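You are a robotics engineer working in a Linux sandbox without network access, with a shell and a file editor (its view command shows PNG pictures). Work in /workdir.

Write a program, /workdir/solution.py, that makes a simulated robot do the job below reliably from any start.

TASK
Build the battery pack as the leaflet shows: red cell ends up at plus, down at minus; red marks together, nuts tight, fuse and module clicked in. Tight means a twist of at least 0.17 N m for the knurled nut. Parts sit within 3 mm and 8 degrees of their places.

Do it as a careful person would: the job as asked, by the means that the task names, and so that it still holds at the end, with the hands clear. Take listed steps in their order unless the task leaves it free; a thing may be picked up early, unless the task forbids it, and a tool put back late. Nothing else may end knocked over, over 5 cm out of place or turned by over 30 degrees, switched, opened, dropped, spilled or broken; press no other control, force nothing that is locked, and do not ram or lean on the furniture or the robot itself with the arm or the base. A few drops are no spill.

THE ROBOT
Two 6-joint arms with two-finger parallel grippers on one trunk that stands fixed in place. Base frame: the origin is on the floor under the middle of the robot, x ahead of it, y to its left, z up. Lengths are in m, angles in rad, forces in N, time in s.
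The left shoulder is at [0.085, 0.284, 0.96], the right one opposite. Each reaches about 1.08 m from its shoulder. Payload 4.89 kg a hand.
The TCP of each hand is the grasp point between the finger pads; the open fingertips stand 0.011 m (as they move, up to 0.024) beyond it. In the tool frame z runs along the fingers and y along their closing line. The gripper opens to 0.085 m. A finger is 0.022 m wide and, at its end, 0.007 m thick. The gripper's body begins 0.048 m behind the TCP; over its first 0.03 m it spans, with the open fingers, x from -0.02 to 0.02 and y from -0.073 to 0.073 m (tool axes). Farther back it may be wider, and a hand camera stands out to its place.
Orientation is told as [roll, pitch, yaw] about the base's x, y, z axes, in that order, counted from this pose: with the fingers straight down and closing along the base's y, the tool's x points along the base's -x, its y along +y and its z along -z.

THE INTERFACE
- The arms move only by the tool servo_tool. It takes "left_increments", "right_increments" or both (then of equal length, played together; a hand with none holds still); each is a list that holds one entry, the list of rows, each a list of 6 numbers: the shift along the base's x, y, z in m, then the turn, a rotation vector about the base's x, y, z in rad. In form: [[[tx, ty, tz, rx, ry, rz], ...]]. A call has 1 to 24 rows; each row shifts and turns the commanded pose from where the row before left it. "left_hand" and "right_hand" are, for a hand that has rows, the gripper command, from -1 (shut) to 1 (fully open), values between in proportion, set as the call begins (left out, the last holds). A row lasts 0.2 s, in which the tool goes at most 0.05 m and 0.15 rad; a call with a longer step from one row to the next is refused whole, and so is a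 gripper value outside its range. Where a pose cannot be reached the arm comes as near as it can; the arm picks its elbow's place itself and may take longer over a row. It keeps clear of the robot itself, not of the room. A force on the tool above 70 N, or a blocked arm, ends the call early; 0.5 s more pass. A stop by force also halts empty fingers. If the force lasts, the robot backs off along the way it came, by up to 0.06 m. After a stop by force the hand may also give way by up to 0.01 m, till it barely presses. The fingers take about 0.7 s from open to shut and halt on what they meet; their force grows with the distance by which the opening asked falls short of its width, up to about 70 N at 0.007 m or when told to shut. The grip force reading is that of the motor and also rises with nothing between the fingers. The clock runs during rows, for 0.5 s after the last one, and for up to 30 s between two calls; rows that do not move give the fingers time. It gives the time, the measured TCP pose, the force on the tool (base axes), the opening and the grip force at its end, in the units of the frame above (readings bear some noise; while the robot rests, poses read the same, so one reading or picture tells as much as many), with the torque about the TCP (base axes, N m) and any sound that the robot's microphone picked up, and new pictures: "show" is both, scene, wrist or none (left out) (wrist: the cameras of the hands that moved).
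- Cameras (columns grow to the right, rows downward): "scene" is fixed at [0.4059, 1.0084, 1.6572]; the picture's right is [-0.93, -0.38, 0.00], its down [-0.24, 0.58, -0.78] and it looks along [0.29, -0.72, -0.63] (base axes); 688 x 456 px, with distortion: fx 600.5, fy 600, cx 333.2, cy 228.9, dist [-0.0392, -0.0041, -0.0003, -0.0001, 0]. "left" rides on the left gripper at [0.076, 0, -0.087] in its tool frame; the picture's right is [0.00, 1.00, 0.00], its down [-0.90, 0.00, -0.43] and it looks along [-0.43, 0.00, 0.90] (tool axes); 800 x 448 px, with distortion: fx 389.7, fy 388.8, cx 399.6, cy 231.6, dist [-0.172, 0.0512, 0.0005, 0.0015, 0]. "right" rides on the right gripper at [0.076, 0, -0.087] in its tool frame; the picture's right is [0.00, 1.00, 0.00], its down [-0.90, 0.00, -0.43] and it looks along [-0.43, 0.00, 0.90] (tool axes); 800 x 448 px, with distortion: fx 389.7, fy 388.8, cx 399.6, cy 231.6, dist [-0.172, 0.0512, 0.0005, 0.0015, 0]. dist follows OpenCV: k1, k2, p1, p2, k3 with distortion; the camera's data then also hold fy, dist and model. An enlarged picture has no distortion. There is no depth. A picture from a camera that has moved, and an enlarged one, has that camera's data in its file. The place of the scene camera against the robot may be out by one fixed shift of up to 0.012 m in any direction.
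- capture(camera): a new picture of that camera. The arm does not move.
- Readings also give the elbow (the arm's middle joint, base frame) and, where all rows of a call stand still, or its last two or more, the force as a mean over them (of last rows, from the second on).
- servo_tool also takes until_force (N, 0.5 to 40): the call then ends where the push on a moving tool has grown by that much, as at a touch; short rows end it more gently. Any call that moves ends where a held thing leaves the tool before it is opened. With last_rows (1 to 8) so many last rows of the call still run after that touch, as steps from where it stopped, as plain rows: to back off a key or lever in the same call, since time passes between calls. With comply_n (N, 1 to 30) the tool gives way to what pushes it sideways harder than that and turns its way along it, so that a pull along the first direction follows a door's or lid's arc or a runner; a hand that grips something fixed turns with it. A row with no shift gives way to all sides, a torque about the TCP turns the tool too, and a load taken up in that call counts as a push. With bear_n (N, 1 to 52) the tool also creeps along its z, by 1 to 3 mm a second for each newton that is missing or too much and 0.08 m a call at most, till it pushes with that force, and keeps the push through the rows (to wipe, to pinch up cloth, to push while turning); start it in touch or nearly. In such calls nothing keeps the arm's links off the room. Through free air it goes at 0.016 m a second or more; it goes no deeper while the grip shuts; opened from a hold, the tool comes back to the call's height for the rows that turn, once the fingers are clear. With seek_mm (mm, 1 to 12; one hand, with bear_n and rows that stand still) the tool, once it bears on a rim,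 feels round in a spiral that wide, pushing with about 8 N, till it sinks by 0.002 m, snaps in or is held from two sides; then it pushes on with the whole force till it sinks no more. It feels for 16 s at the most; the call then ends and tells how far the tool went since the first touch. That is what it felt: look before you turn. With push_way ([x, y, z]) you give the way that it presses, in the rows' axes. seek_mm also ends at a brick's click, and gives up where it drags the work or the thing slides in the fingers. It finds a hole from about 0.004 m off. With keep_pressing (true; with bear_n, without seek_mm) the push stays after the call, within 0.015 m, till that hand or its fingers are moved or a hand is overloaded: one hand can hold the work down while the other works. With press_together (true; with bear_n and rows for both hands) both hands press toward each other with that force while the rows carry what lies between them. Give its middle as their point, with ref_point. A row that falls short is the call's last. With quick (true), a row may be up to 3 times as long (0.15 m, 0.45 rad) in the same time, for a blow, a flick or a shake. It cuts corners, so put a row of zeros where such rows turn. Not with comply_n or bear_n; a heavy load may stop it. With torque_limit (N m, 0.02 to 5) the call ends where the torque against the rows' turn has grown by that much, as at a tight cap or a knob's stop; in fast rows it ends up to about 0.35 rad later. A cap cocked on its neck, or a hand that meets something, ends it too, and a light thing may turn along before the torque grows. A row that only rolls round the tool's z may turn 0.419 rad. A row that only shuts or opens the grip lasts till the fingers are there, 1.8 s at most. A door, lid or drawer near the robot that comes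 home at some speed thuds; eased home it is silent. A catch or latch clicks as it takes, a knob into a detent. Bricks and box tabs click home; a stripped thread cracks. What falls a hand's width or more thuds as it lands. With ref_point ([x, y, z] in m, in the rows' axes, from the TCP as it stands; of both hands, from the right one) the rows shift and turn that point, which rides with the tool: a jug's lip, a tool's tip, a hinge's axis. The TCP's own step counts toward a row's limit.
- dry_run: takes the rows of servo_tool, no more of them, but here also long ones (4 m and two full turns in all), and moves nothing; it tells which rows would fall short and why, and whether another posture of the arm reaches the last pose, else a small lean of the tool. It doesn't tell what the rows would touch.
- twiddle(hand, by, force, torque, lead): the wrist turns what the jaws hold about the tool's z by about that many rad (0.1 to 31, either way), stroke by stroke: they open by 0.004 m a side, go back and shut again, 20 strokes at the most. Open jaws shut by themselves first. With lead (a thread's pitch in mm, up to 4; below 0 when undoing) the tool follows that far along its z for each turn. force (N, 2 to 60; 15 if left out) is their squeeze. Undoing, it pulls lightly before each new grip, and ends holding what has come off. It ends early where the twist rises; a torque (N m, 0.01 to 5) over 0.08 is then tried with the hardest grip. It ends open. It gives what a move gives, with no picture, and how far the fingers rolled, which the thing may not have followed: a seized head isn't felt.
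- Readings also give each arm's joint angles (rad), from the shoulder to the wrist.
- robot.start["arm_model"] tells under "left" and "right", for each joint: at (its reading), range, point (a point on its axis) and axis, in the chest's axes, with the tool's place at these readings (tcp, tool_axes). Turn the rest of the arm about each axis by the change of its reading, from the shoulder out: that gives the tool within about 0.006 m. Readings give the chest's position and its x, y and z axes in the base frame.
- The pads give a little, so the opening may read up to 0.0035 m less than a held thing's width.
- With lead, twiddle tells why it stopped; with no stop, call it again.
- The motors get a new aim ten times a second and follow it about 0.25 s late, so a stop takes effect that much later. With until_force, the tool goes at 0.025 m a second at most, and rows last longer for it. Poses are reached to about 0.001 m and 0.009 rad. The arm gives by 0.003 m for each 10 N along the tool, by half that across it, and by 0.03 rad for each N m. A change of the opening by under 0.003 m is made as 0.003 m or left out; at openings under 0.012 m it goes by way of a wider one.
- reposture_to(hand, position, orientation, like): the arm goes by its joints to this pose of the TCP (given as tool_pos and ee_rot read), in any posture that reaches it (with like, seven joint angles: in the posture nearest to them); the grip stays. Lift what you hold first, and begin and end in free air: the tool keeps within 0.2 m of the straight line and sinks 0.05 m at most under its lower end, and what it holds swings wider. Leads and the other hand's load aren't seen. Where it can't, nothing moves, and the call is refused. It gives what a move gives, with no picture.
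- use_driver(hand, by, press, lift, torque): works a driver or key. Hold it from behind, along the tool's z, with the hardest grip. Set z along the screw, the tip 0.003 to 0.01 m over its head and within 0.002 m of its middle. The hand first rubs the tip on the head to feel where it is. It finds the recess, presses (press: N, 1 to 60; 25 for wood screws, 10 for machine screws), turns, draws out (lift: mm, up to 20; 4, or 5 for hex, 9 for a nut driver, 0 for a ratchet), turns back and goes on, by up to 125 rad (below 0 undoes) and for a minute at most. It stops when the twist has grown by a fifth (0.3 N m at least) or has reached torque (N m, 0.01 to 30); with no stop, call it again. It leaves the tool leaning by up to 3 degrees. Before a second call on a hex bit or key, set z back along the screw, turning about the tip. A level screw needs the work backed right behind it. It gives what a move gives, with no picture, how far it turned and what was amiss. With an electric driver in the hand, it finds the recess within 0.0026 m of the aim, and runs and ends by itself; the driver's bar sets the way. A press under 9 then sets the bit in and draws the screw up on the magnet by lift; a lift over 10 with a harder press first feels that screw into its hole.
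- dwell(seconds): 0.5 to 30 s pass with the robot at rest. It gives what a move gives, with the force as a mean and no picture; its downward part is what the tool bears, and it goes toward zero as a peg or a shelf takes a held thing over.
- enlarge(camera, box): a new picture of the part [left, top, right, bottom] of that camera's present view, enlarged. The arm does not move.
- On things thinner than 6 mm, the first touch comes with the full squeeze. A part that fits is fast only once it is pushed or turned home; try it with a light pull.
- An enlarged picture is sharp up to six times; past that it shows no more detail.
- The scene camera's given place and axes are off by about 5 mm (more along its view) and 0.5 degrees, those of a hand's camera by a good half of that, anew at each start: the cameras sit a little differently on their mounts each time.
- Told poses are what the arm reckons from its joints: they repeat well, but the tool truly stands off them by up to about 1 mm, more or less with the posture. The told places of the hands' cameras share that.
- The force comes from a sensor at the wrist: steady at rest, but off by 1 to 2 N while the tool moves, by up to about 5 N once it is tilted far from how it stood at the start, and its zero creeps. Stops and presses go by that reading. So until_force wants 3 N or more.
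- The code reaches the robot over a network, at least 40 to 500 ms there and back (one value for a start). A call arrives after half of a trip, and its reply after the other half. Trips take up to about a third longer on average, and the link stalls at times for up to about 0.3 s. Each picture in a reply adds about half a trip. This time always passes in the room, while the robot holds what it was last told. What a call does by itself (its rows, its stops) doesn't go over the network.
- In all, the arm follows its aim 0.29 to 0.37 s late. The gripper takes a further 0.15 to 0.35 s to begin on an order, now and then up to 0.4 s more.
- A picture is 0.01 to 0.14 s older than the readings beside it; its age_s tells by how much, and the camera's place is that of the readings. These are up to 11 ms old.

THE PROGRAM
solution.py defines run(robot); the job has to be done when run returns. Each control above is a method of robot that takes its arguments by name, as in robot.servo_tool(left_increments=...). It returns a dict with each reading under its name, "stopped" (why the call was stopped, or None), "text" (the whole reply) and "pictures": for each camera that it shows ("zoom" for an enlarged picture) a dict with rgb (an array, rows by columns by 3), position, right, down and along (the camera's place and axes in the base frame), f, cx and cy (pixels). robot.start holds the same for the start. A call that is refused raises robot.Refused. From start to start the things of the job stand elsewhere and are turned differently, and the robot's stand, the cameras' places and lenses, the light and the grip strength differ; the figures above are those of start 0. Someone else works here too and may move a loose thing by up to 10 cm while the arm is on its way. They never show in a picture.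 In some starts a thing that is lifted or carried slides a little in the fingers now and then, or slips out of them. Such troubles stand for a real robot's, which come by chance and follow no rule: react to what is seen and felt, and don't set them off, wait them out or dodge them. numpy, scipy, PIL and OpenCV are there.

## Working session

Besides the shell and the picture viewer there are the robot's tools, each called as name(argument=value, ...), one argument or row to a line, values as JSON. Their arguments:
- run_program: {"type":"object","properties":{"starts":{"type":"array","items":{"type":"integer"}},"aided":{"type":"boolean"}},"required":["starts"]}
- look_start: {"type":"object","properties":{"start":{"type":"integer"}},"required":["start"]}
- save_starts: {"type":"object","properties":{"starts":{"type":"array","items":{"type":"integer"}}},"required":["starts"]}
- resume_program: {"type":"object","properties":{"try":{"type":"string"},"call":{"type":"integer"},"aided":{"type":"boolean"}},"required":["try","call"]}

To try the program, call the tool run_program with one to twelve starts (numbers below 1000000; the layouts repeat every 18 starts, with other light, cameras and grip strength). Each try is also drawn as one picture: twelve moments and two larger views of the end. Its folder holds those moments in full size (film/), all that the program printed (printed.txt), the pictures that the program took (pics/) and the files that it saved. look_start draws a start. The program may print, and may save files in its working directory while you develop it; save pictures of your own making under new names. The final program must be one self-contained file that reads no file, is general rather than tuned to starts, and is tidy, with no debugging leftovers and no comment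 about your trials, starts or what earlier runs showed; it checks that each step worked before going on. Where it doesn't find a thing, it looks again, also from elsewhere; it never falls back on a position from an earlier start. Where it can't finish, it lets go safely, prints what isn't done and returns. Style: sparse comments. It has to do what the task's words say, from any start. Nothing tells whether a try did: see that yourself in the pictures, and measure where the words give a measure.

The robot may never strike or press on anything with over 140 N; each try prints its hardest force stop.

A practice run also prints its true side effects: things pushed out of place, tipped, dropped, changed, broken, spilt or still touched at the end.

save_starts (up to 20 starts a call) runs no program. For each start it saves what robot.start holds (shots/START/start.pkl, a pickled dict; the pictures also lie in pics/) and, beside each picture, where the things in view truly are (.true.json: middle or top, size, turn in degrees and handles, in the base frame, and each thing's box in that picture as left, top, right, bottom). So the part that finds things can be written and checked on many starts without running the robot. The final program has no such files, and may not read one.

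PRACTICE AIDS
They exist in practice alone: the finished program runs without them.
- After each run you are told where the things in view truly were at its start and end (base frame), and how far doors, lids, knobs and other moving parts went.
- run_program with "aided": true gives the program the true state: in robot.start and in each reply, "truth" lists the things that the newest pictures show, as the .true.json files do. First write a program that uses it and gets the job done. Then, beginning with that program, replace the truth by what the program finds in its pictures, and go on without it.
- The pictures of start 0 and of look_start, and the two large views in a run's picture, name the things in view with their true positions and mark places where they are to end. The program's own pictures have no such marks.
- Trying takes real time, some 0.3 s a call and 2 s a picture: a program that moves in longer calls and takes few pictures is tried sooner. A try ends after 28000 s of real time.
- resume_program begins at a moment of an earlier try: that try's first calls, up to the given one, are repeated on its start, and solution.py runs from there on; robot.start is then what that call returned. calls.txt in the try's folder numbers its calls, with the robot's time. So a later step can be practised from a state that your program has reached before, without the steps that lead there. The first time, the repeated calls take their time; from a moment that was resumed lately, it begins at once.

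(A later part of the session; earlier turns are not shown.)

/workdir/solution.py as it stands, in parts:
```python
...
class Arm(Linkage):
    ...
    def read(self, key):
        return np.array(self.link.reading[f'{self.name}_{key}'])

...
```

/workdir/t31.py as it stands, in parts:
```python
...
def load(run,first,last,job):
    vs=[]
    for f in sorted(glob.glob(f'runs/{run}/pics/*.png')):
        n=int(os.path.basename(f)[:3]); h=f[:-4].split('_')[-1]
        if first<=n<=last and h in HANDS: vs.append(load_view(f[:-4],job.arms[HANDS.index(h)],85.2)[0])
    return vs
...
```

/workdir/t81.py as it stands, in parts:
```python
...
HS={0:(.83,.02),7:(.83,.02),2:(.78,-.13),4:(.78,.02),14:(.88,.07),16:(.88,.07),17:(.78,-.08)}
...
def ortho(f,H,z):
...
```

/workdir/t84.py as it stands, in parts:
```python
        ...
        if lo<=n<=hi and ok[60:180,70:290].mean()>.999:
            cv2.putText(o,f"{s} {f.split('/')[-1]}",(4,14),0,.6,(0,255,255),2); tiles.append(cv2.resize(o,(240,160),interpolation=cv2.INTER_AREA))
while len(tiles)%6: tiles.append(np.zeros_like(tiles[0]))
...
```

View /workdir/pics/guard259.png

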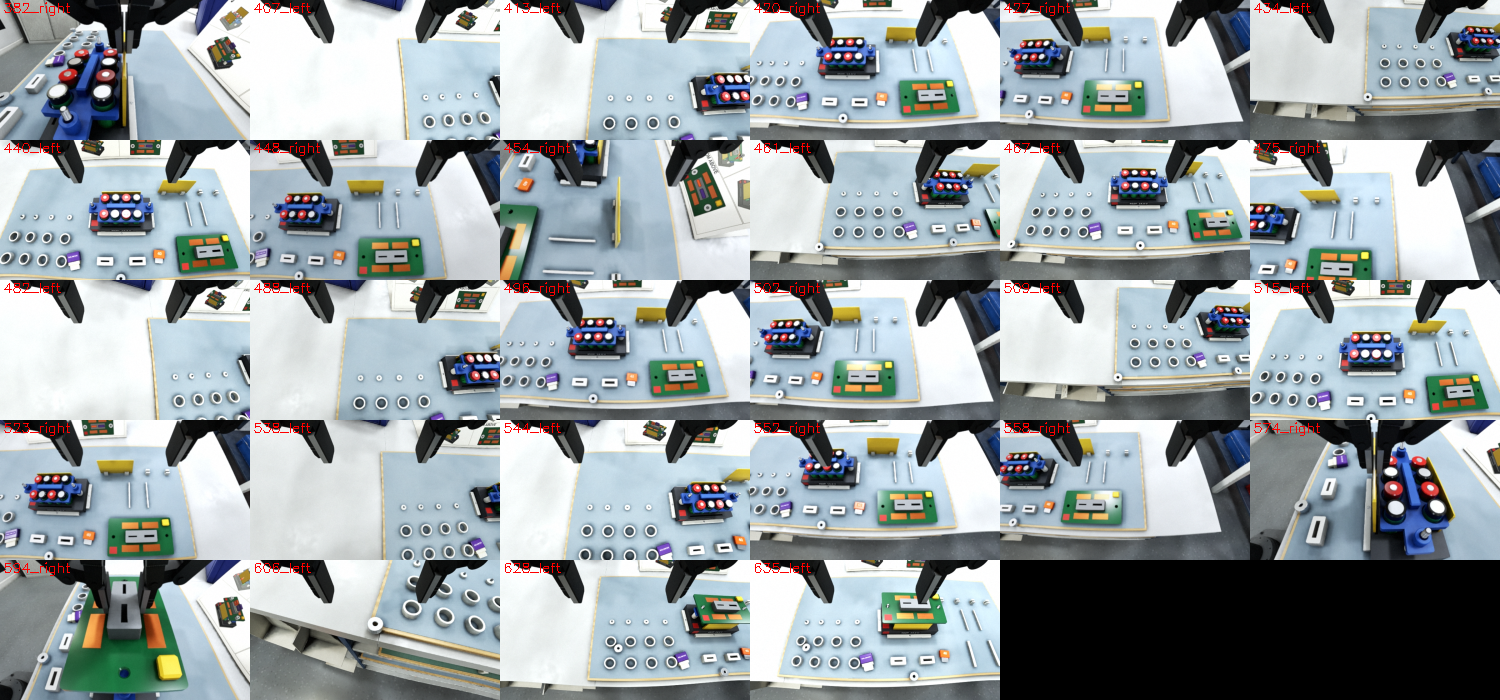

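```bash
cd /workdir && cat t76.py | head -60; grep -n -A28 "def confirm" src/50_bench.py; python3 - <<'EOF'
import glob, json, cv2, numpy as np
run='/workdir/runs/065_start259'
fs=sorted(glob.glob(run+'/pics/*.png'),key=lambda f:int(f.split('/')[-1].split('_')[0]))
sel=[]
for f in fs:
    n=int(f.split('/')[-1].split('_')[0]); c=json.load(open(f[:-4]+'.json'))
    if n>=395 and 'zoom' not in f and c['position'][2]<1.02: sel.append(f)
print(len(sel))
tiles=[]
for f in sel[:48]:
    im=cv2.rotate(cv2.imread(f),cv2.ROTATE_180)
    im=cv2.resize(im,(250,140),interpolation=cv2.INTER_AREA); cv2.putText(im,f.split('/')[-1][:-4],(3,12),0,.45,(0,0,255),1); tiles.append(im)
while len(tiles)%6: tiles.append(np.zeros_like(tiles[0]))
cv2.imwrite('/workdir/pics/close259.png',np.vstack([np.hstack(tiles[i:i+6]) for i in range(0,len(tiles),6)]))
EOF
```

```text
"""rebuild a Job's calibration from the pictures of a final-build run"""
from lab import *
def rebuild(run,H):
    path=f'fits/{run}_job.pkl'
    if os.path.exists(path): return pickle.load(open(path,'rb'))
    job=Job(type('R',(),{'start':pickle.load(open(f"shots/{run.split('start')[1]}/start.pkl",'rb'))})); d=f'runs/{run}/pics/'
    fs=[f[:-4] for f in sorted(glob.glob(d+'*.png')) if '/000' not in f]
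    job.pack=shift(*H,.778)
    for arm,group in zip(job.arms,(fs[1:7],fs[7:13])):
        arm.bias=np.zeros(3); arm.correction=np.eye(4)
        views=[load_view(f,arm,85)[0] for f in group]
        corr,pose,q=best_calibration(views,job.pack,85*MM); print(arm.name,q,between(np.eye(4),corr)/MM,show(pose))
        arm.correction=corr
        if arm is job.arms[0]:
            job.pack=levelled(pose)
            for v in views: v.pose=v.told@corr
            job.plus_columns=plus_marks(job.pack,views)
        arm.bias=job.pack[:3,3]-pose[:3,3]
    job.link.robot=None; job.link.reading.pop('pictures'); pickle.dump(job,open(path,'wb')); return job
if __name__=='__main__':
    job=rebuild('060_start217',(.78,-.03)); L,R=job.arms; d='runs/060_start217/pics/'
    job.built=job.built[:16]; seat=seats(job.plus_columns)[16]
    for n in('626_left','635_left','640_left','654_left'):
        v,tool=load_view(d+n,L,29); print(n,show(tool),(inverse(job.pack)@tool)[:3,3]*1000, tool[:3,:3].round(2).tolist())
238:    def confirm(self, thing, view):
239-        """Measures a thing again. False if it is no longer there. Where glare hides its colour, its outline must tell."""
240-        part, others = thing.part, nearby(self.things(thing), thing.pose[:3, 3])
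241-        worth, pose = search(part, thing.pose, [view], [0], others)
242-        note('confirm', part.name, round(worth, 2), between(thing.pose, pose) / MM)
243-        there = worth > (0.45 if part.probes else 0.35) or fit(part.pieces, pose, [view], [0.5] * 6, MM, others=others)[1] > 0.65
244-        if not there or angle(pose[:3, 2], thing.pose[:3, 2]) > 30:
245-            return False
246-        thing.pose = pose
247-        return True
46
```

View /workdir/pics/close259.png

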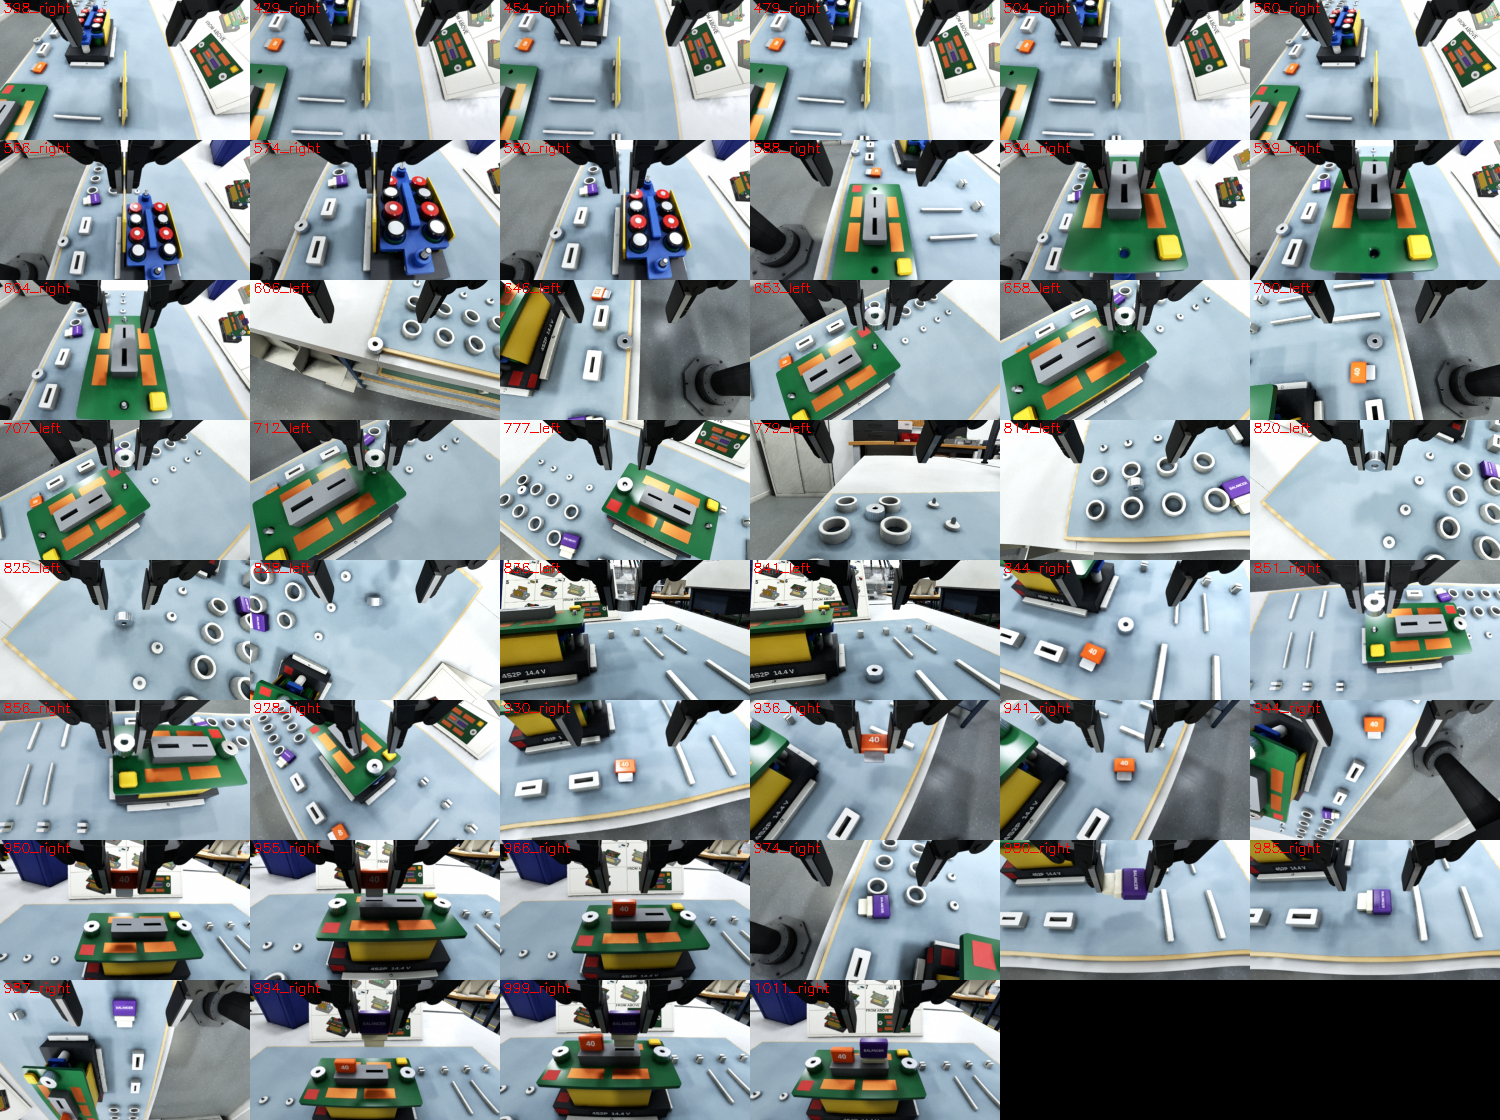

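run_program(
  starts=[260,261,263,267],
)

```text
start 260: the program ran to its end; ended at 1464 s after 694 calls; force stops 0; side effects: none; picture: runs/066_start260/film.png
truly, at the start (base frame, m): battery cell middle [0.624, 0.319, 0.785], turned -131.0 degrees; battery cell middle [0.65, 0.235, 0.785], turned -90.0 degrees; battery cell middle [0.657, 0.152, 0.785], turned -90.0 degrees; battery cell middle [0.674, 0.082, 0.785], turned 6.0 degrees; battery cell middle [0.735, 0.28, 0.785], turned -123.0 degrees; battery cell middle [0.71, 0.235, 0.785], turned -65.0 degrees; battery cell middle [0.742, 0.175, 0.785], turned 118.0 degrees; battery cell middle [0.735, 0.112, 0.785], turned 139.0 degrees; nylon sleeve middle [0.684, 0.338, 0.763], turned 141.0 degrees; side guard middle [0.861, -0.195, 0.788], turned -90.0 degrees; nylon sleeve middle [0.79, 0.158, 0.757], turned -153.0 degrees; side guard middle [0.861, -0.325, 0.788], turned -90.0 degrees; cell spacer middle [0.785, -0.26, 0.768], turned -90.0 degrees; contact plate middle [0.668, -0.26, 0.768], turned -90.0 degrees; knurled nut middle [0.627, 0.065, 0.756], turned -137.0 degrees; knurled nut middle [0.677, -0.01, 0.756], turned -67.0 degrees
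truly, at the end (base frame, m): battery cell middle [0.758, -0.069, 0.789], turned -80.0 degrees; battery cell middle [0.802, -0.068, 0.789], turned -141.0 degrees; battery cell middle [0.802, 0.01, 0.789], turned 58.0 degrees; nylon sleeve middle [0.781, 0.038, 0.791], turned 140.0 degrees; nylon sleeve middle [0.78, -0.098, 0.791], turned -165.0 degrees; side guard middle [0.74, -0.029, 0.789], turned 90.0 degrees; cell spacer middle [0.78, -0.03, 0.814], turned 90.0 degrees; contact plate middle [0.78, -0.029, 0.834], turned -90.0 degrees; knurled nut middle [0.78, 0.038, 0.835], turned 141.0 degrees; knurled nut middle [0.78, -0.098, 0.835], turned -47.0 degrees; blade fuse middle [0.78, -0.008, 0.848], turned 91.0 degrees; balance module middle [0.78, -0.048, 0.854], turned 90.0 degrees
While putting in the nut at y -68: the nut is not where it was.
The battery pack is built.

start 261: the program ran to its end; ended at 1874 s after 704 calls; force stops 0; side effects: none; picture: runs/066_start261/film.png
truly, at the start (base frame, m): battery cell middle [0.65, 0.29, 0.785], turned -115.0 degrees; battery cell middle [0.65, 0.235, 0.785], turned -90.0 degrees; battery cell middle [0.65, 0.18, 0.785], turned -65.0 degrees; battery cell middle [0.618, 0.028, 0.785], turned 158.0 degrees; battery cell middle [0.71, 0.29, 0.785], turned -90.0 degrees; battery cell middle [0.71, 0.235, 0.785], turned -65.0 degrees; battery cell middle [0.71, 0.18, 0.785], turned -115.0 degrees; battery cell middle [0.702, 0.085, 0.785], turned -45.0 degrees; nylon sleeve middle [0.807, 0.277, 0.763], turned 59.0 degrees; side guard middle [0.861, -0.195, 0.788], turned -90.0 degrees; nylon sleeve middle [0.697, 0.337, 0.763], turned -147.0 degrees; side guard middle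 [0.861, -0.325, 0.788], turned -90.0 degrees; cell spacer middle [0.785, -0.26, 0.768], turned -90.0 degrees; contact plate middle [0.668, -0.26, 0.768], turned -90.0 degrees; knurled nut middle [0.607, 0.237, 0.756], turned 159.0 degrees; knurled nut middle [0.779, 0.346, 0.756], turned -70.0 degrees
truly, at the end (base frame, m): battery cell middle [0.802, -0.043, 0.789], turned 155.0 degrees; battery cell middle [0.758, -0.043, 0.789], turned -165.0 degrees; battery cell middle [0.237, -0.002, 0.056], turned -72.0 degrees; battery cell middle [0.802, -0.069, 0.789], turned -113.0 degrees; battery cell middle [0.802, -0.017, 0.789], turned 180.0 degrees; battery cell middle [0.759, -0.017, 0.789], turned 170.0 degrees; battery cell middle [0.803, 0.009, 0.789], turned -175.0 degrees; battery cell middle [0.759, -0.069, 0.789], turned -89.0 degrees; nylon sleeve middle [0.807, 0.277, 0.763], turned 59.0 degrees; side guard middle [0.861, -0.195, 0.788], turned -90.0 degrees; nylon sleeve middle [0.697, 0.337, 0.763], turned -147.0 degrees; side guard middle [0.861, -0.325, 0.788], turned -90.0 degrees; cell spacer middle [0.785, -0.26, 0.768], turned -90.0 degrees; contact plate middle [0.668, -0.26, 0.768], turned -90.0 degrees; knurled nut middle [0.607, 0.237, 0.756], turned 159.0 degrees; knurled nut middle [0.779, 0.346, 0.756], turned -70.0 degrees
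While putting in the cell at x 22, y -13: the right arm was stopped: stopped in row 3 (right hand): the held thing left the tool; the commanded pose is now the measured one.
While putting in the cell at x 22, y -13: the right arm was stopped: stopped in row 3 (right hand): the held thing left the tool; the commanded pose is now the measured one.
While putting in the cell at x 22, y -13: the right arm was stopped: stopped in row 5 (right hand): the held thing left the tool; the commanded pose is now the measured one.
While putting in the cell at x -22, y 39: the cell lies where no hand can take it.
While putting in the cell at x -22, y 39: the cell lies where no hand can take it.
While putting in the cell at x -22, y 39: no cell was found.
While putting in the cell at x -22, y 39: the cell lies where no hand can take it.
While putting in the cell at x -22, y 39: no cell was found.
While putting in the cell at x -22, y 39: the cell lies where no hand can take it.
While putting in the cell at x -22, y 39: no cell was found.
While putting in the cell at x -22, y 39: the cell lies where no hand can take it.
While putting in the cell at x -22, y 39: no cell was found.
While putting in the cell at x -22, y 39: the cell lies where no hand can take it.
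Gave up putting in the cell at x -22, y 39.
Not done: cell at x -22, y 39; sleeve at y 68; sleeve at y -68; spacer; guard at x 40; guard at x -40; contact plate; nut at y 68; nut at y -68; fuse; module.

start 263: the program ran to its end; ended at 1407 s after 688 calls; force stops 0; side effects: none; picture: runs/066_start263/film.png
truly, at the start (base frame, m): battery cell middle [0.65, 0.29, 0.785], turned -115.0 degrees; battery cell middle [0.616, 0.245, 0.785], turned 154.0 degrees; battery cell middle [0.623, 0.189, 0.785], turned 62.0 degrees; battery cell middle [0.692, 0.162, 0.785], turned -142.0 degrees; battery cell middle [0.724, 0.348, 0.785], turned -39.0 degrees; battery cell middle [0.734, 0.219, 0.785], turned 167.0 degrees; battery cell middle [0.736, 0.177, 0.785], turned 134.0 degrees; battery cell middle [0.723, 0.082, 0.785], turned -101.0 degrees; nylon sleeve middle [0.61, 0.303, 0.763], turned 89.0 degrees; side guard middle [0.861, -0.195, 0.788], turned -90.0 degrees; nylon sleeve middle [0.774, 0.084, 0.763], turned -24.0 degrees; side guard middle [0.861, -0.325, 0.788], turned -90.0 degrees; cell spacer middle [0.785, -0.26, 0.768], turned -90.0 degrees; contact plate middle [0.668, -0.26, 0.768], turned -90.0 degrees; knurled nut middle [0.815, 0.267, 0.756], turned 74.0 degrees; knurled nut middle [0.606, 0.071, 0.756], turned 167.0 degrees
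truly, at the end (base frame, m): battery cell middle [0.757, -0.068, 0.789], turned -97.0 degrees; battery cell middle [0.801, -0.069, 0.789], turned -5.0 degrees; side guard middle [0.74, -0.029, 0.789], turned -91.0 degrees; nylon sleeve middle [0.779, -0.097, 0.791], turned -69.0 degrees; side guard middle [0.82, -0.029, 0.789], turned 90.0 degrees; cell spacer middle [0.78, -0.03, 0.814], turned -91.0 degrees; contact plate middle [0.779, -0.029, 0.834], turned -90.0 degrees; knurled nut middle [0.78, -0.098, 0.835], turned 8.0 degrees; knurled nut middle [0.78, 0.038, 0.835], turned 87.0 degrees; blade fuse middle [0.78, -0.009, 0.848], turned 90.0 degrees; balance module middle [0.779, -0.048, 0.854], turned 90.0 degrees
While putting in the cell at x 22, y 13: the left arm was stopped: stopped in row 5 (left hand): the held thing left the tool; the commanded pose is now the measured one.
While putting in the nut at y -68: the nut is not where it was.
The battery pack is built.

start 267: the program ran to its end; ended at 1312 s after 649 calls; force stops 0; side effects: none; picture: runs/066_start267/film.png
truly, at the start (base frame, m): battery cell middle [0.727, 0.386, 0.785], turned -25.0 degrees; battery cell middle [0.665, 0.361, 0.785], turned 32.0 degrees; battery cell middle [0.676, 0.249, 0.785], turned -75.0 degrees; battery cell middle [0.679, 0.2, 0.785], turned 83.0 degrees; battery cell middle [0.765, 0.424, 0.785], turned 134.0 degrees; battery cell middle [0.785, 0.347, 0.785], turned -71.0 degrees; battery cell middle [0.76, 0.28, 0.785], turned -115.0 degrees; battery cell middle [0.762, 0.183, 0.785], turned 2.0 degrees; nylon sleeve middle [0.666, 0.418, 0.763], turned 129.0 degrees; side guard middle [0.911, -0.095, 0.788],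 turned -90.0 degrees; nylon sleeve middle [0.746, 0.097, 0.763], turned 88.0 degrees; side guard middle [0.911, -0.225, 0.788], turned -90.0 degrees; cell spacer middle [0.825, -0.269, 0.76], turned 87.0 degrees; contact plate middle [0.718, -0.16, 0.768], turned -90.0 degrees; knurled nut middle [0.753, 0.017, 0.756], turned 45.0 degrees; knurled nut middle [0.862, 0.264, 0.756], turned 104.0 degrees
truly, at the end (base frame, m): battery cell middle [0.808, 0.031, 0.789], turned -135.0 degrees; battery cell middle [0.853, 0.109, 0.789], turned -146.0 degrees; nylon sleeve middle [0.83, 0.138, 0.791], turned 114.0 degrees; side guard middle [0.79, 0.07, 0.789], turned -90.0 degrees; side guard middle [0.87, 0.07, 0.789], turned -90.0 degrees; cell spacer middle [0.83, 0.07, 0.814], turned 89.0 degrees; contact plate middle [0.83, 0.069, 0.834], turned -90.0 degrees; knurled nut middle [0.831, 0.138, 0.835], turned -40.0 degrees; knurled nut middle [0.831, 0.002, 0.835], turned 14.0 degrees; blade fuse middle [0.831, 0.09, 0.848], turned 90.0 degrees; balance module middle [0.83, 0.05, 0.854], turned 90.0 degrees
The battery pack is built.
```

```bash
cd /workdir; python3 - <<'EOF'
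import glob, json, cv2, numpy as np
run='/workdir/runs/066_start261'
fs=sorted(glob.glob(run+'/pics/*.png'),key=lambda f:int(f.split('/')[-1].split('_')[0]))
sel=[]
for f in fs:
    n=int(f.split('/')[-1].split('_')[0]); c=json.load(open(f[:-4]+'.json'))
    if 95<=n<=330 and 'zoom' not in f:
        sel.append(f); print(f.split('/')[-1],np.round(c['position'],3),np.round(c['along'],2))
EOF
```

```text
097_right.png [ 0.727 -0.09   0.971] [ 0.41  0.11 -0.9 ]
102_right.png [ 0.727 -0.089  0.944] [ 0.41  0.11 -0.9 ]
110_right.png [ 0.729 -0.089  0.957] [ 0.41  0.11 -0.91]
113_right.png [0.634 0.046 0.966] [ 0.38  0.21 -0.9 ]
121_left.png [0.74  0.241 0.958] [-0.   -0.94 -0.34]
131_right.png [ 0.738 -0.117  0.972] [ 0.    0.94 -0.34]
140_right.png [ 0.683 -0.09   0.971] [ 0.41  0.12 -0.9 ]
145_right.png [ 0.683 -0.09   0.944] [ 0.41  0.12 -0.91]
152_right.png [ 0.683 -0.088  0.96 ] [ 0.41  0.11 -0.9 ]
154_right.png [0.581 0.141 0.966] [ 0.37  0.22 -0.9 ]
166_left.png [0.713 0.43  1.085] [ 0.43 -0.   -0.9 ]
168_left.png [0.603 0.43  1.085] [ 0.43 -0.   -0.9 ]
170_left.png [0.603 0.25  1.085] [ 0.43 -0.   -0.9 ]
172_left.png [0.714 0.251 1.085] [ 0.43 -0.   -0.9 ]
174_left.png [0.713 0.071 1.085] [ 0.43 -0.   -0.9 ]
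176_left.png [0.603 0.071 1.085] [ 0.43 -0.   -0.9 ]
180_right.png [ 0.602 -0.11   1.085] [ 0.43 -0.   -0.9 ]
182_right.png [ 0.712 -0.111  1.085] [ 0.43 -0.   -0.9 ]
184_right.png [ 0.711 -0.291  1.085] [ 0.43 -0.   -0.9 ]
186_right.png [ 0.602 -0.29   1.085] [ 0.43 -0.   -0.9 ]
189_right.png [0.582 0.142 0.966] [ 0.37  0.22 -0.9 ]
199_left.png [0.653 0.32  1.084] [ 0.43 -0.   -0.9 ]
201_left.png [0.542 0.321 1.085] [ 0.43 -0.   -0.9 ]
203_left.png [0.542 0.141 1.085] [ 0.43 -0.   -0.9 ]
205_left.png [0.653 0.142 1.085] [ 0.43 -0.01 -0.9 ]
207_left.png [ 0.652 -0.04   1.085] [ 0.43  0.   -0.9 ]
209_left.png [ 0.543 -0.04   1.085] [ 0.43  0.   -0.9 ]
212_right.png [ 0.541 -0.221  1.085] [ 0.43 -0.   -0.9 ]
214_right.png [ 0.652 -0.221  1.085] [ 0.43  0.   -0.9 ]
217_right.png [ 0.652 -0.402  1.085] [ 0.43  0.   -0.9 ]
219_right.png [ 0.541 -0.401  1.085] [ 0.43  0.   -0.9 ]
222_right.png [0.582 0.14  0.966] [ 0.37  0.21 -0.9 ]
240_left.png [0.683 0.371 1.085] [ 0.43 -0.   -0.9 ]
242_left.png [0.573 0.372 1.085] [ 0.43 -0.   -0.9 ]
244_left.png [0.573 0.191 1.085] [ 0.43 -0.   -0.9 ]
246_left.png [0.683 0.19  1.085] [ 0.43  0.   -0.9 ]
248_left.png [0.683 0.01  1.086] [ 0.43  0.   -0.9 ]
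250_left.png [0.572 0.011 1.085] [ 0.43 -0.   -0.9 ]
254_right.png [ 0.571 -0.17   1.085] [ 0.43 -0.   -0.9 ]
256_right.png [ 0.681 -0.17   1.085] [ 0.43 -0.   -0.9 ]
258_right.png [ 0.681 -0.351  1.085] [ 0.43 -0.   -0.9 ]
260_right.png [ 0.572 -0.351  1.085] [ 0.43 -0.   -0.9 ]
263_left.png [0.549 0.29  0.946] [ 0.65  0.   -0.76]
269_left.png [0.801 0.06  0.976] [ 0.   -0.66 -0.75]
274_left.png [0.801 0.06  0.921] [ 0.01 -0.66 -0.75]
282_left.png [0.802 0.059 0.93 ] [ 0.   -0.66 -0.75]
284_left.png [0.573 0.235 0.966] [ 0.43  0.   -0.9 ]
290_left.png [0.737 0.031 0.998] [ 0.11 -0.42 -0.9 ]
296_left.png [0.737 0.031 0.943] [ 0.13 -0.41 -0.9 ]
301_left.png [0.736 0.032 0.951] [ 0.12 -0.42 -0.9 ]
303_left.png [0.632 0.292 0.966] [ 0.43 -0.01 -0.9 ]
310_right.png [ 0.738 -0.101  0.956] [ 0.    0.94 -0.34]
319_left.png [0.74  0.262 0.953] [-0.   -0.98 -0.22]
328_left.png [0.8   0.084 0.977] [ 0.   -0.65 -0.76]
```

View /workdir/runs/066_start261/film.png

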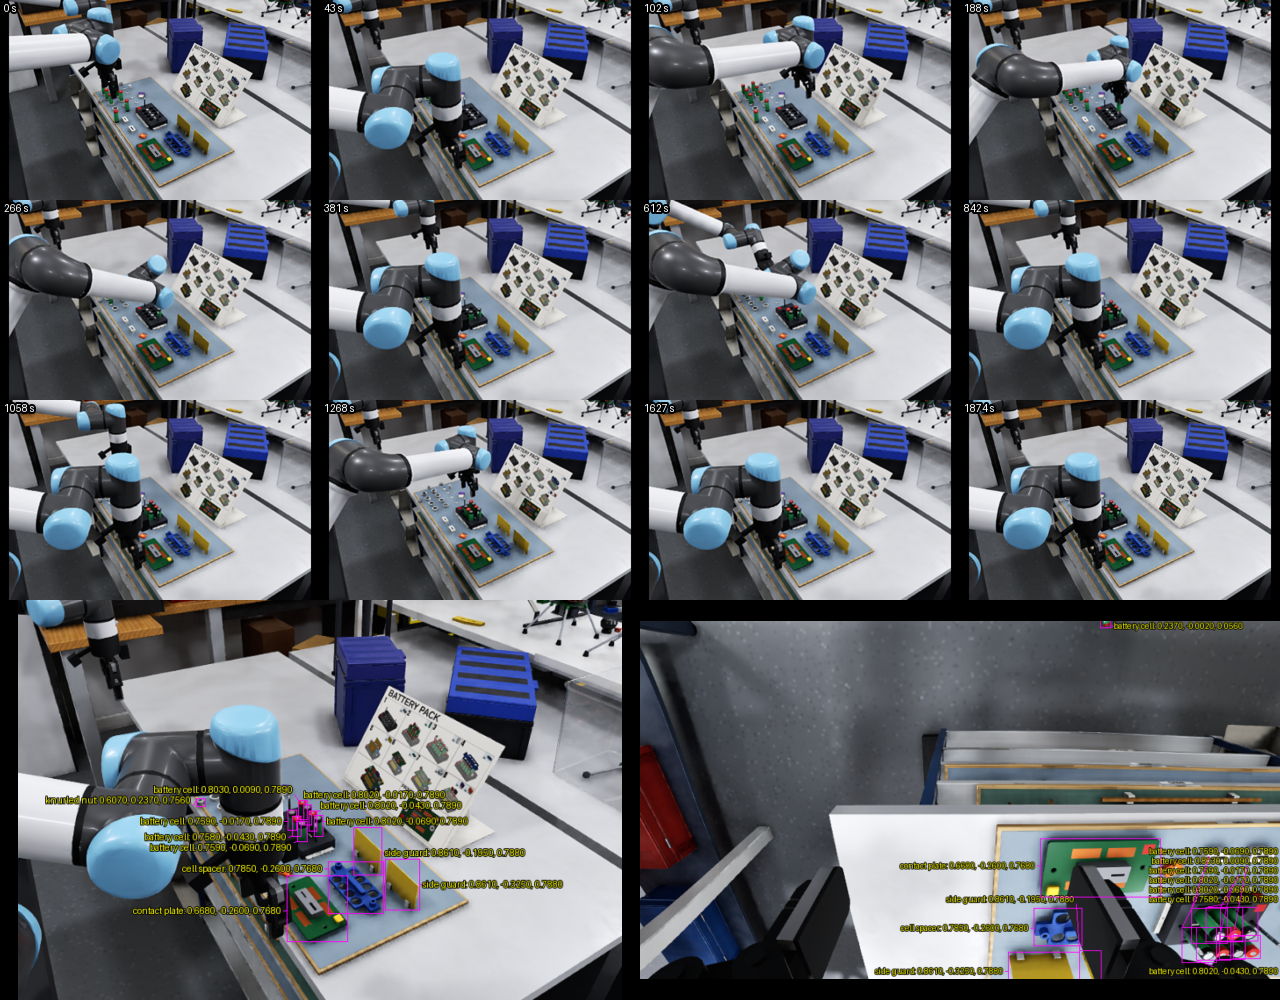

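```bash
cd /workdir && python3 - <<'EOF'
import glob, json, cv2, numpy as np
run='/workdir/runs/066_start261/pics/'
tiles=[]
for n in ('154_right','189_right','222_right','170_left','203_left','244_left'):
    im=cv2.rotate(cv2.imread(run+n+'.png'),cv2.ROTATE_180)
    im=cv2.resize(im,(520,291),interpolation=cv2.INTER_AREA); cv2.putText(im,n,(3,14),0,.55,(0,0,255),2); tiles.append(im)
cv2.imwrite('/workdir/pics/slip261.png',np.vstack([np.hstack(tiles[i:i+3]) for i in range(0,6,3)]))
EOF
sed -n 140,232p runs/066_start261/calls.txt | tr '\n' ';'; echo; sed -n 142,260p src/40_arm.py
```

```text
140 316.2 s servo_tool;141 316.4 s capture;142 318.2 s servo_tool;143 318.4 s capture;144 320.7 s servo_tool;145 320.8 s capture;146 322.6 s servo_tool;147 322.8 s capture;148 326.6 s servo_tool;149 330.1 s servo_tool;150 330.3 s capture;151 332.1 s servo_tool;152 332.3 s capture;153 334.5 s servo_tool;154 334.7 s capture;155 336.5 s servo_tool;156 336.7 s capture;157 361.8 s servo_tool;158 362.0 s capture;159 364.1 s servo_tool;160 367.1 s servo_tool;161 368.7 s servo_tool;162 370.1 s servo_tool;163 371.5 s servo_tool;164 372.9 s servo_tool;165 378.3 s servo_tool;166 381.1 s servo_tool;167 381.3 s capture;168 383.1 s servo_tool;169 383.3 s capture;170 385.4 s servo_tool;171 385.6 s capture;172 387.4 s servo_tool;173 387.6 s capture;174 389.8 s servo_tool;175 389.9 s capture;176 391.8 s servo_tool;177 392.0 s capture;178 396.2 s servo_tool;179 399.0 s servo_tool;180 399.2 s capture;181 401.0 s servo_tool;182 401.2 s capture;183 403.3 s servo_tool;184 403.5 s capture;185 405.3 s servo_tool;186 405.5 s capture;187 432.7 s servo_tool;188 432.9 s capture;189 434.9 s servo_tool;190 438.1 s servo_tool;191 440.1 s servo_tool;192 441.5 s servo_tool;193 443.6 s servo_tool;194 445.1 s servo_tool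;195 447.2 s servo_tool;196 447.4 s enlarge;197 452.6 s servo_tool;198 452.8 s enlarge;199 459.4 s servo_tool;200 459.6 s enlarge;201 464.1 s servo_tool;202 464.2 s enlarge;203 469.4 s servo_tool;204 472.2 s servo_tool;205 472.4 s capture;206 474.2 s servo_tool;207 474.4 s capture;208 476.6 s servo_tool;209 476.8 s capture;210 478.6 s servo_tool;211 478.8 s capture;212 481.0 s servo_tool;213 481.2 s capture;214 483.0 s servo_tool;215 483.2 s capture;216 487.3 s servo_tool;217 490.2 s servo_tool;218 490.4 s capture;219 492.2 s servo_tool;220 492.4 s capture;221 494.4 s servo_tool;222 494.6 s capture;223 496.4 s servo_tool;224 496.5 s capture;225 521.1 s servo_tool;226 521.3 s capture;227 523.3 s servo_tool;228 526.5 s servo_tool;229 528.5 s servo_tool;230 530.0 s servo_tool;231 534.4 s servo_tool;232 534.5 s capture;
        return np.vstack([hand_cloud(opening, opening)[::3], apply(self.grasp, self.held.part.cloud)])

    def route(self, target, terrain, other, berth=0.015):
        """Poses that lead to the target over everything on the bench and clear of the other arm, if there are any."""
        goal, strain = self.solve(target)
        if not np.isfinite(strain):
            raise Trouble(f'a pose is out of the {self.name} arm\'s reach')
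        own = self.cloud()
        theirs = cKDTree(np.vstack([apply(other.pose, other.cloud()), skin(other.chain(other.joints)[1])]))

        def room(joints):
            pose, balls = self.chain(joints)
            points = np.vstack([apply(pose, own), skin(balls)])
            return np.array([-terrain.rise(points, WIDE), theirs.query(points[::4], distance_upper_bound=berth + 0.02)[0].min() - berth])

        needed = np.minimum(room(self.joints) - 0.002, np.clip(room(goal) - 0.002, 0, 0.008))
        for back, out, height in DETOURS:
            aside = shift(-back, self.side * out, height)
            stops = [self.solve(self.within_reach(aside @ pose))[0] for pose in (self.pose, target) if height]
            stops = [self.joints, *stops, goal]
            path = np.vstack([self.sweep(a, b) for a, b in zip(stops, stops[1:])])
            halves = (path + np.vstack([stops[0], path[:-1]])) / 2
            if all((room(joints) >= needed).all() for joints in np.vstack([path, halves])):
                return self.chain(path)[0]

    def travel(self, poses):
        if poses is None:
            raise Trouble(f'there is no free way for the {self.name} arm')
        self.follow(poses, OPEN if self.held is None else None)

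    def facing(self, point, yaw, lean, reach):
        """The tool's pose from which its camera looks at a point from this far."""
        tool = pointing(point, yaw, lean)
        camera = tool @ self.mount
        return shift(*point - camera[:3, 3] - reach * camera[:3, 2]) @ tool

    def view(self, picture):
        picture = dict(picture, position=np.array(picture['position']) + self.bias)
        return View(picture, self.correction, [(finger_pieces(self.opening * MM), self.pose)])

    def look(self):
        return self.view(self.link.call('capture', camera=self.name)['pictures'][self.name])

    def look_at(self, points):
        """An enlarged picture that takes in these points."""
        pixels = np.clip(self.lens.project(points, self.pose @ self.mount @ self.correction), 0, self.lens.size)
        low, high = pixels.min(0), pixels.max(0)
        half = self.lens.size / 2 * np.clip(((high - low + 30) / self.lens.size).max(), 1 / 6, 1)
        middle = np.clip((low + high) / 2, half, self.lens.size - half)
        area = np.r_[middle - half, middle + half].astype(int).tolist()
        return self.view(self.link.call('enlarge', camera=self.name, box=area)['pictures']['zoom'])
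```

View /workdir/pics/slip261.png

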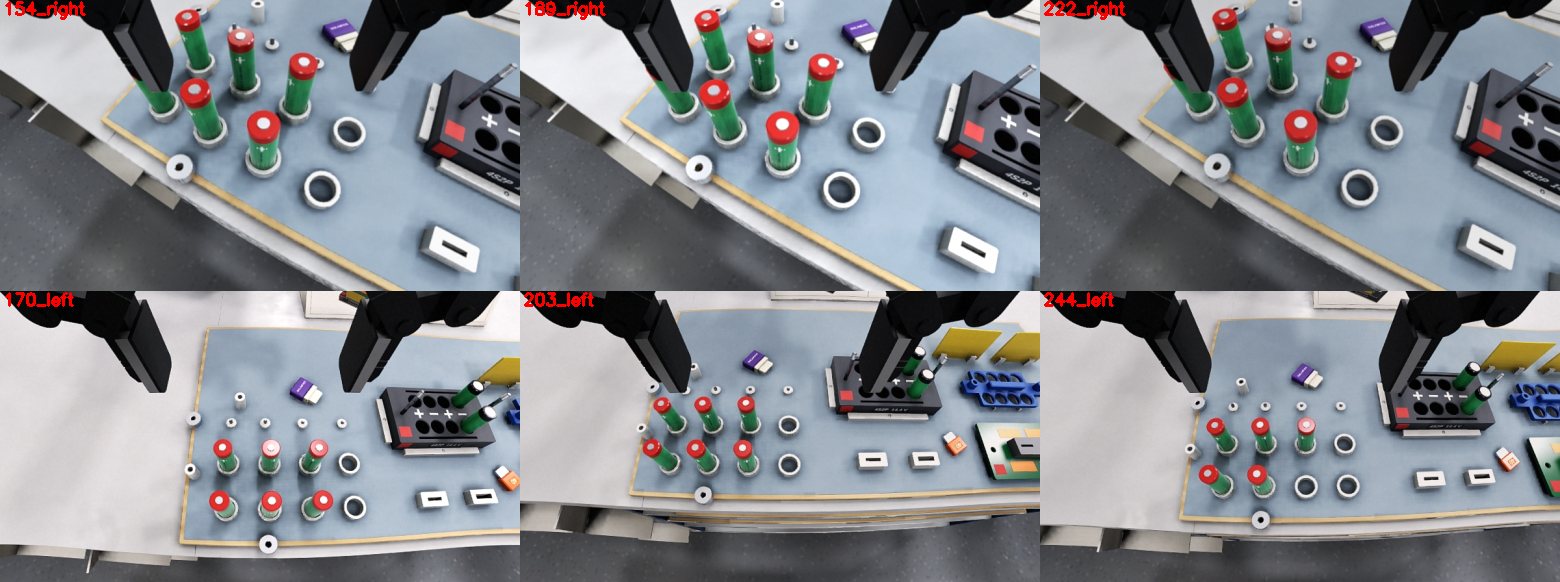

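```bash
cd /workdir && python3 - <<'EOF'
import glob, json, numpy as np
run='/workdir/runs/066_start261'
calls=[l.split() for l in open(run+'/calls.txt')]
fs=sorted((f for f in glob.glob(run+'/pics/*.png') if '/000' not in f),key=lambda f:int(f.split('/')[-1].split('_')[0]))
caps=[c for c in calls if c[3] in('capture','enlarge')]
print(len(fs),len(caps))
m={int(c[0]):f for c,f in zip(caps,fs)}
for i,c in enumerate(calls):
    n=int(c[0])
    if n in m and m[n].endswith('154_right.png'): lo=n
    if n in m and m[n].endswith('240_left.png'): hi=n
for i,c in enumerate(calls):
    n=int(c[0])
    if lo-1<=n<=lo+9 or hi-24<=n<=hi:
        extra=''
        if n in m: j=json.load(open(m[n][:-4]+'.json')); extra=f"{m[n].split('/')[-1]} {np.round(j['position'],3)}"
        print(n,c[1],round(float(c[1])-float(calls[i-1][1]),1),c[3],extra)
EOF
sed -n 76,94p src/40_arm.py; grep -n -B1 -A14 "def meeting" src/45_plan.py; grep -n "DETOURS" src/*.py | head -2; grep -n -A22 "def go(" src/50_bench.py; grep -n -A12 "def lift_for" src/50_bench.py; ls runs/066_start261/film
```

```text
252 252
126 290.9 4.7 servo_tool 
127 291.1 0.2 capture 154_right.png [0.581 0.141 0.966]
128 293.1 2.0 servo_tool 
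129 296.1 3.0 servo_tool 
130 298.2 2.1 servo_tool 
131 299.6 1.4 servo_tool 
132 301.0 1.4 servo_tool 
133 302.5 1.5 servo_tool 
134 303.9 1.4 servo_tool 
135 309.3 5.4 servo_tool 
136 312.0 2.7 servo_tool 
181 401.0 1.8 servo_tool 
182 401.2 0.2 capture 214_right.png [ 0.652 -0.221  1.085]
183 403.3 2.1 servo_tool 
184 403.5 0.2 capture 217_right.png [ 0.652 -0.402  1.085]
185 405.3 1.8 servo_tool 
186 405.5 0.2 capture 219_right.png [ 0.541 -0.401  1.085]
187 432.7 27.2 servo_tool 
188 432.9 0.2 capture 222_right.png [0.582 0.14  0.966]
189 434.9 2.0 servo_tool 
190 438.1 3.2 servo_tool 
191 440.1 2.0 servo_tool 
192 441.5 1.4 servo_tool 
193 443.6 2.1 servo_tool 
194 445.1 1.5 servo_tool 
195 447.2 2.1 servo_tool 
196 447.4 0.2 enlarge 230_zoom.png [ 0.722 -0.088  0.999]
197 452.6 5.2 servo_tool 
198 452.8 0.2 enlarge 232_zoom.png [ 0.878 -0.088  0.999]
199 459.4 6.6 servo_tool 
200 459.6 0.2 enlarge 235_zoom.png [0.683 0.025 0.969]
201 464.1 4.5 servo_tool 
202 464.2 0.1 enlarge 237_zoom.png [0.845 0.035 0.999]
203 469.4 5.2 servo_tool 
204 472.2 2.8 servo_tool 
205 472.4 0.2 capture 240_left.png [0.683 0.371 1.085]

    def stretch(self, target, step):
        way = between(self.aim, target)
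        count = int(max(np.linalg.norm(way[:3]) / step, np.linalg.norm(way[3:]) / (3 * step))) + 1
        return [nudge(self.aim, way * k / count) for k in range(1, count + 1)]

    def line(self, target, step=0.03, opening=None):
        self.follow(self.stretch(target, step), opening)

    def settle(self, target):
        """The arm ignores very small steps, so it takes up the last bit with a hop."""
        for _ in range(3):
            miss = between(self.pose, target)
            if np.linalg.norm(miss[:2]) < 0.3 * MM and np.linalg.norm(miss[3:]) < 0.006:
                break
            self.aim = self.pose
            self.follow([*self.stretch(raised(target, 3 * MM), 0.02), target])

    def feel(self, target, force=4.0, step=0.005):
70-
71:    def meeting(self, giver, taker):
72-        """Where the part is best passed between two grabs, the hands coming from above and from their own sides."""
73-        key = giver.arm, giver.hold, taker.hold
74-        if key not in self.meetings:
75-            self.meetings[key] = None
76-            best = 0
77-            for twin in self.part.twins[::6 if self.part.round else 1]:
78-                tools = giver.hold.pose, twin @ taker.hold.pose
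79-                room = hands_apart(tools, [round(grab.hold.width + 2 * PASSING_GAP) for grab in (giver, taker)])
80-                ways = tools[0][:3, 2], tools[1][:3, 2]
81-                if room <= best or not 80 < angle(*ways) < 140:
82-                    continue
83-                lie = frame(np.zeros(3), Y, -Z) @ inverse(frame(np.zeros(3), giver.arm.side * (ways[1] - ways[0]), ways[0] + ways[1]))
84-                for height, (x, y) in itertools.product((0.115, 0.15), ((-0.04, 0.1), (-0.09, 0.04), (-0.14, -0.05))):
85-                    pose = shift(*self.pack[:3, 3] + (x, y, height)) @ lie
src/40_arm.py:5:DETOURS = [(0, 0, height) for height in (0, 0.03, 0.06, 0.1, 0.15)] + [(0.12, 0.12, 0.06), (0.2, 0.2, 0.15), (0, -0.05, 0.08)]
src/40_arm.py:158:        for back, out, height in DETOURS:
70:    def go(self, arm, target):
71-        self.rise(arm)
72-        other, terrain, target = self.other(arm), self.terrain(), arm.within_reach(target, np.inf, 2)
73-        crowded = arm.side * (target[1, 3] - other.pose[1, 3]) < 0.22 or distance(arm.pose, other.pose) < 0.2
74-        poses = None if crowded else arm.route(target, terrain, other, 0.06)
75-        if poses is None:
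76-            self.park(other)
77-            poses = arm.route(target, terrain, other)
78-        arm.travel(poses)
79-
80-    def look_from(self, arm, position, yaw=0, lean=0):
81-        self.park(self.other(arm))
82-        self.go(arm, arm.within_reach(pointing(position, yaw, lean)))
83-        return arm.look()
84-
85-    def find_holder(self):
86-        views = []
87-        for x, y in ((0.66, 0.05), (0.66, -0.2), (0.66, 0.3), (0.54, 0.05), (0.76, -0.1), (0.76, 0.2)):
88-            views.append(self.look_from(self.arms[y < 0], (x, y, 1.05)))
89-            found = recognise(HOLDER, Survey.over(views, self.pack, (-0.3, 0.3), (-0.5, 0.5), 2 * MM), 1)
90-            if found:
91-                self.pack = levelled(found[0][1])
92-                return
56:    def lift_for(self, tool, cloud, least, without):
57-        return max(self.terrain(without).rise(apply(tool, cloud), WIDE) + HEADROOM, least)
58-
59-    def rise(self, arm):
60-        """Takes a hand that is down among the things straight up."""
61-        if (lift := self.lift_for(arm.pose, arm.cloud(), 0, None)) > HEADROOM / 2:
62-            arm.line(arm.within_reach(raised(arm.pose, max(lift, 0.02)), np.inf, 4), 0.01)
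63-
64-    def park(self, arm):
65-        spot = pointing((0.48, 0.46 * arm.side, 1.03))
66-        if distance(arm.pose, spot) > 0.02:
67-            self.rise(arm)
68-            arm.travel(arm.route(spot, self.terrain(), self.other(arm)))
00_0s.png
01_43s.png
02_102s.png
03_188s.png
04_266s.png
05_381s.png
06_612s.png
07_842s.png
08_1058s.png
09_1268s.png
10_1627s.png
11_1874s.png
```

```bash
cd /workdir && cat > t85.py <<'EOF'
src=open('t81.py').read().split('tiles=[]')[0]; exec(src)
top,bottom=[],[]
for s in (260,263,267):
    run=f'runs/066_start{s}'; H=HS[s%18]
    fs=sorted((f for f in glob.glob(run+'/pics/*.png') if 'left' in f or 'right' in f),key=lambda f:int(f.split('/')[-1].split('_')[0]))
    best=(-1,)
    for f in fs:
        o,ok,c=ortho(f,H,.824)
        if ok[60:180,70:290].mean()<.999 or c['position'][2]>1.02: continue
        ends=0
        for x in (22,-22):
            for y in (39,13,-13,-39):
                p=o[120-2*x-10:120-2*x+10,180-2*y-10:180-2*y+10].astype(int)
                ends+=((p[...,2]>p[...,1]+60)&(p[...,1]<p[...,0]+25)|(p.min(-1)>140)&(np.ptp(p,axis=-1)<22)).mean()
        best=max(best,(ends,f))
    for row,f,z in ((top,best[1],.824),(bottom,fs[-1],.835)):
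        o=ortho(f,H,z)[0]; cv2.putText(o,f"{s} {f.split('/')[-1]}",(4,14),0,.5,(0,255,255),1); row.append(o)
cv2.imwrite('pics/check066.png',np.vstack([np.hstack(top),np.hstack(bottom)]))
EOF
python3 t85.py; md5sum solution.py runs/066_start267/solution.py; grep -c -E "open\(|pickle|note\(|truth" solution.py; grep -n "^import\|^from" solution.py; for r in runs/06[456]_start*; do echo "$r slips: $(grep -c 'left the tool' $r/printed.txt)"; done
```

```text
c207b0d6c4a26c4eb78f50f73a6c8e5d  solution.py
c207b0d6c4a26c4eb78f50f73a6c8e5d  runs/066_start267/solution.py
0
2:import copy
3:import functools
4:import itertools
5:from collections import Counter, namedtuple
7:import cv2
8:import numpy as np
9:from scipy import ndimage
10:from scipy.spatial import ConvexHull, cKDTree
11:from scipy.spatial.transform import Rotation
runs/064_start235 slips: 1
runs/064_start239 slips: 0
runs/064_start247 slips: 0
runs/064_start252 slips: 0
runs/064_start254 slips: 2
runs/065_start256 slips: 0
runs/065_start259 slips: 3
runs/065_start262 slips: 0
runs/065_start266 slips: 0
runs/065_start269 slips: 5
runs/066_start260 slips: 0
runs/066_start261 slips: 3
runs/066_start263 slips: 1
runs/066_start267 slips: 0
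```

View /workdir/pics/check066.png

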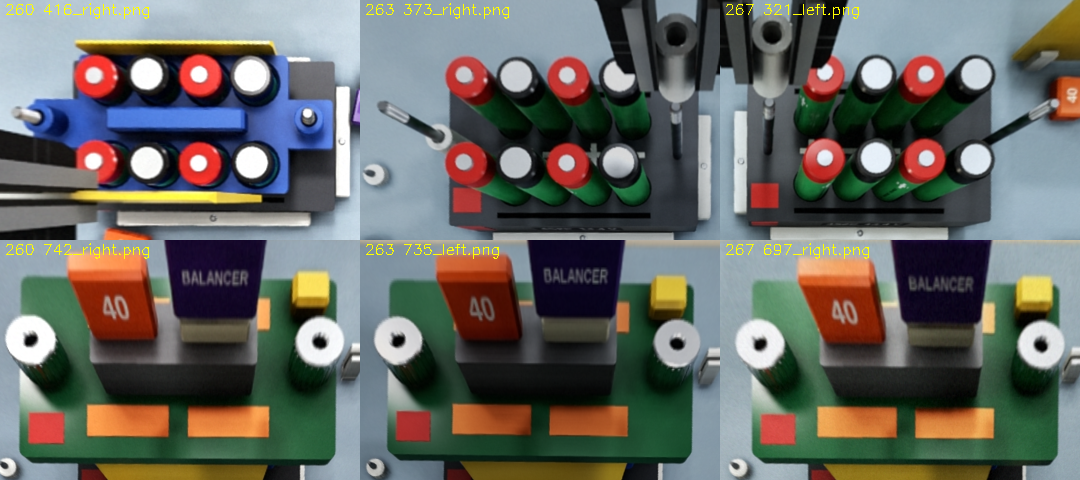

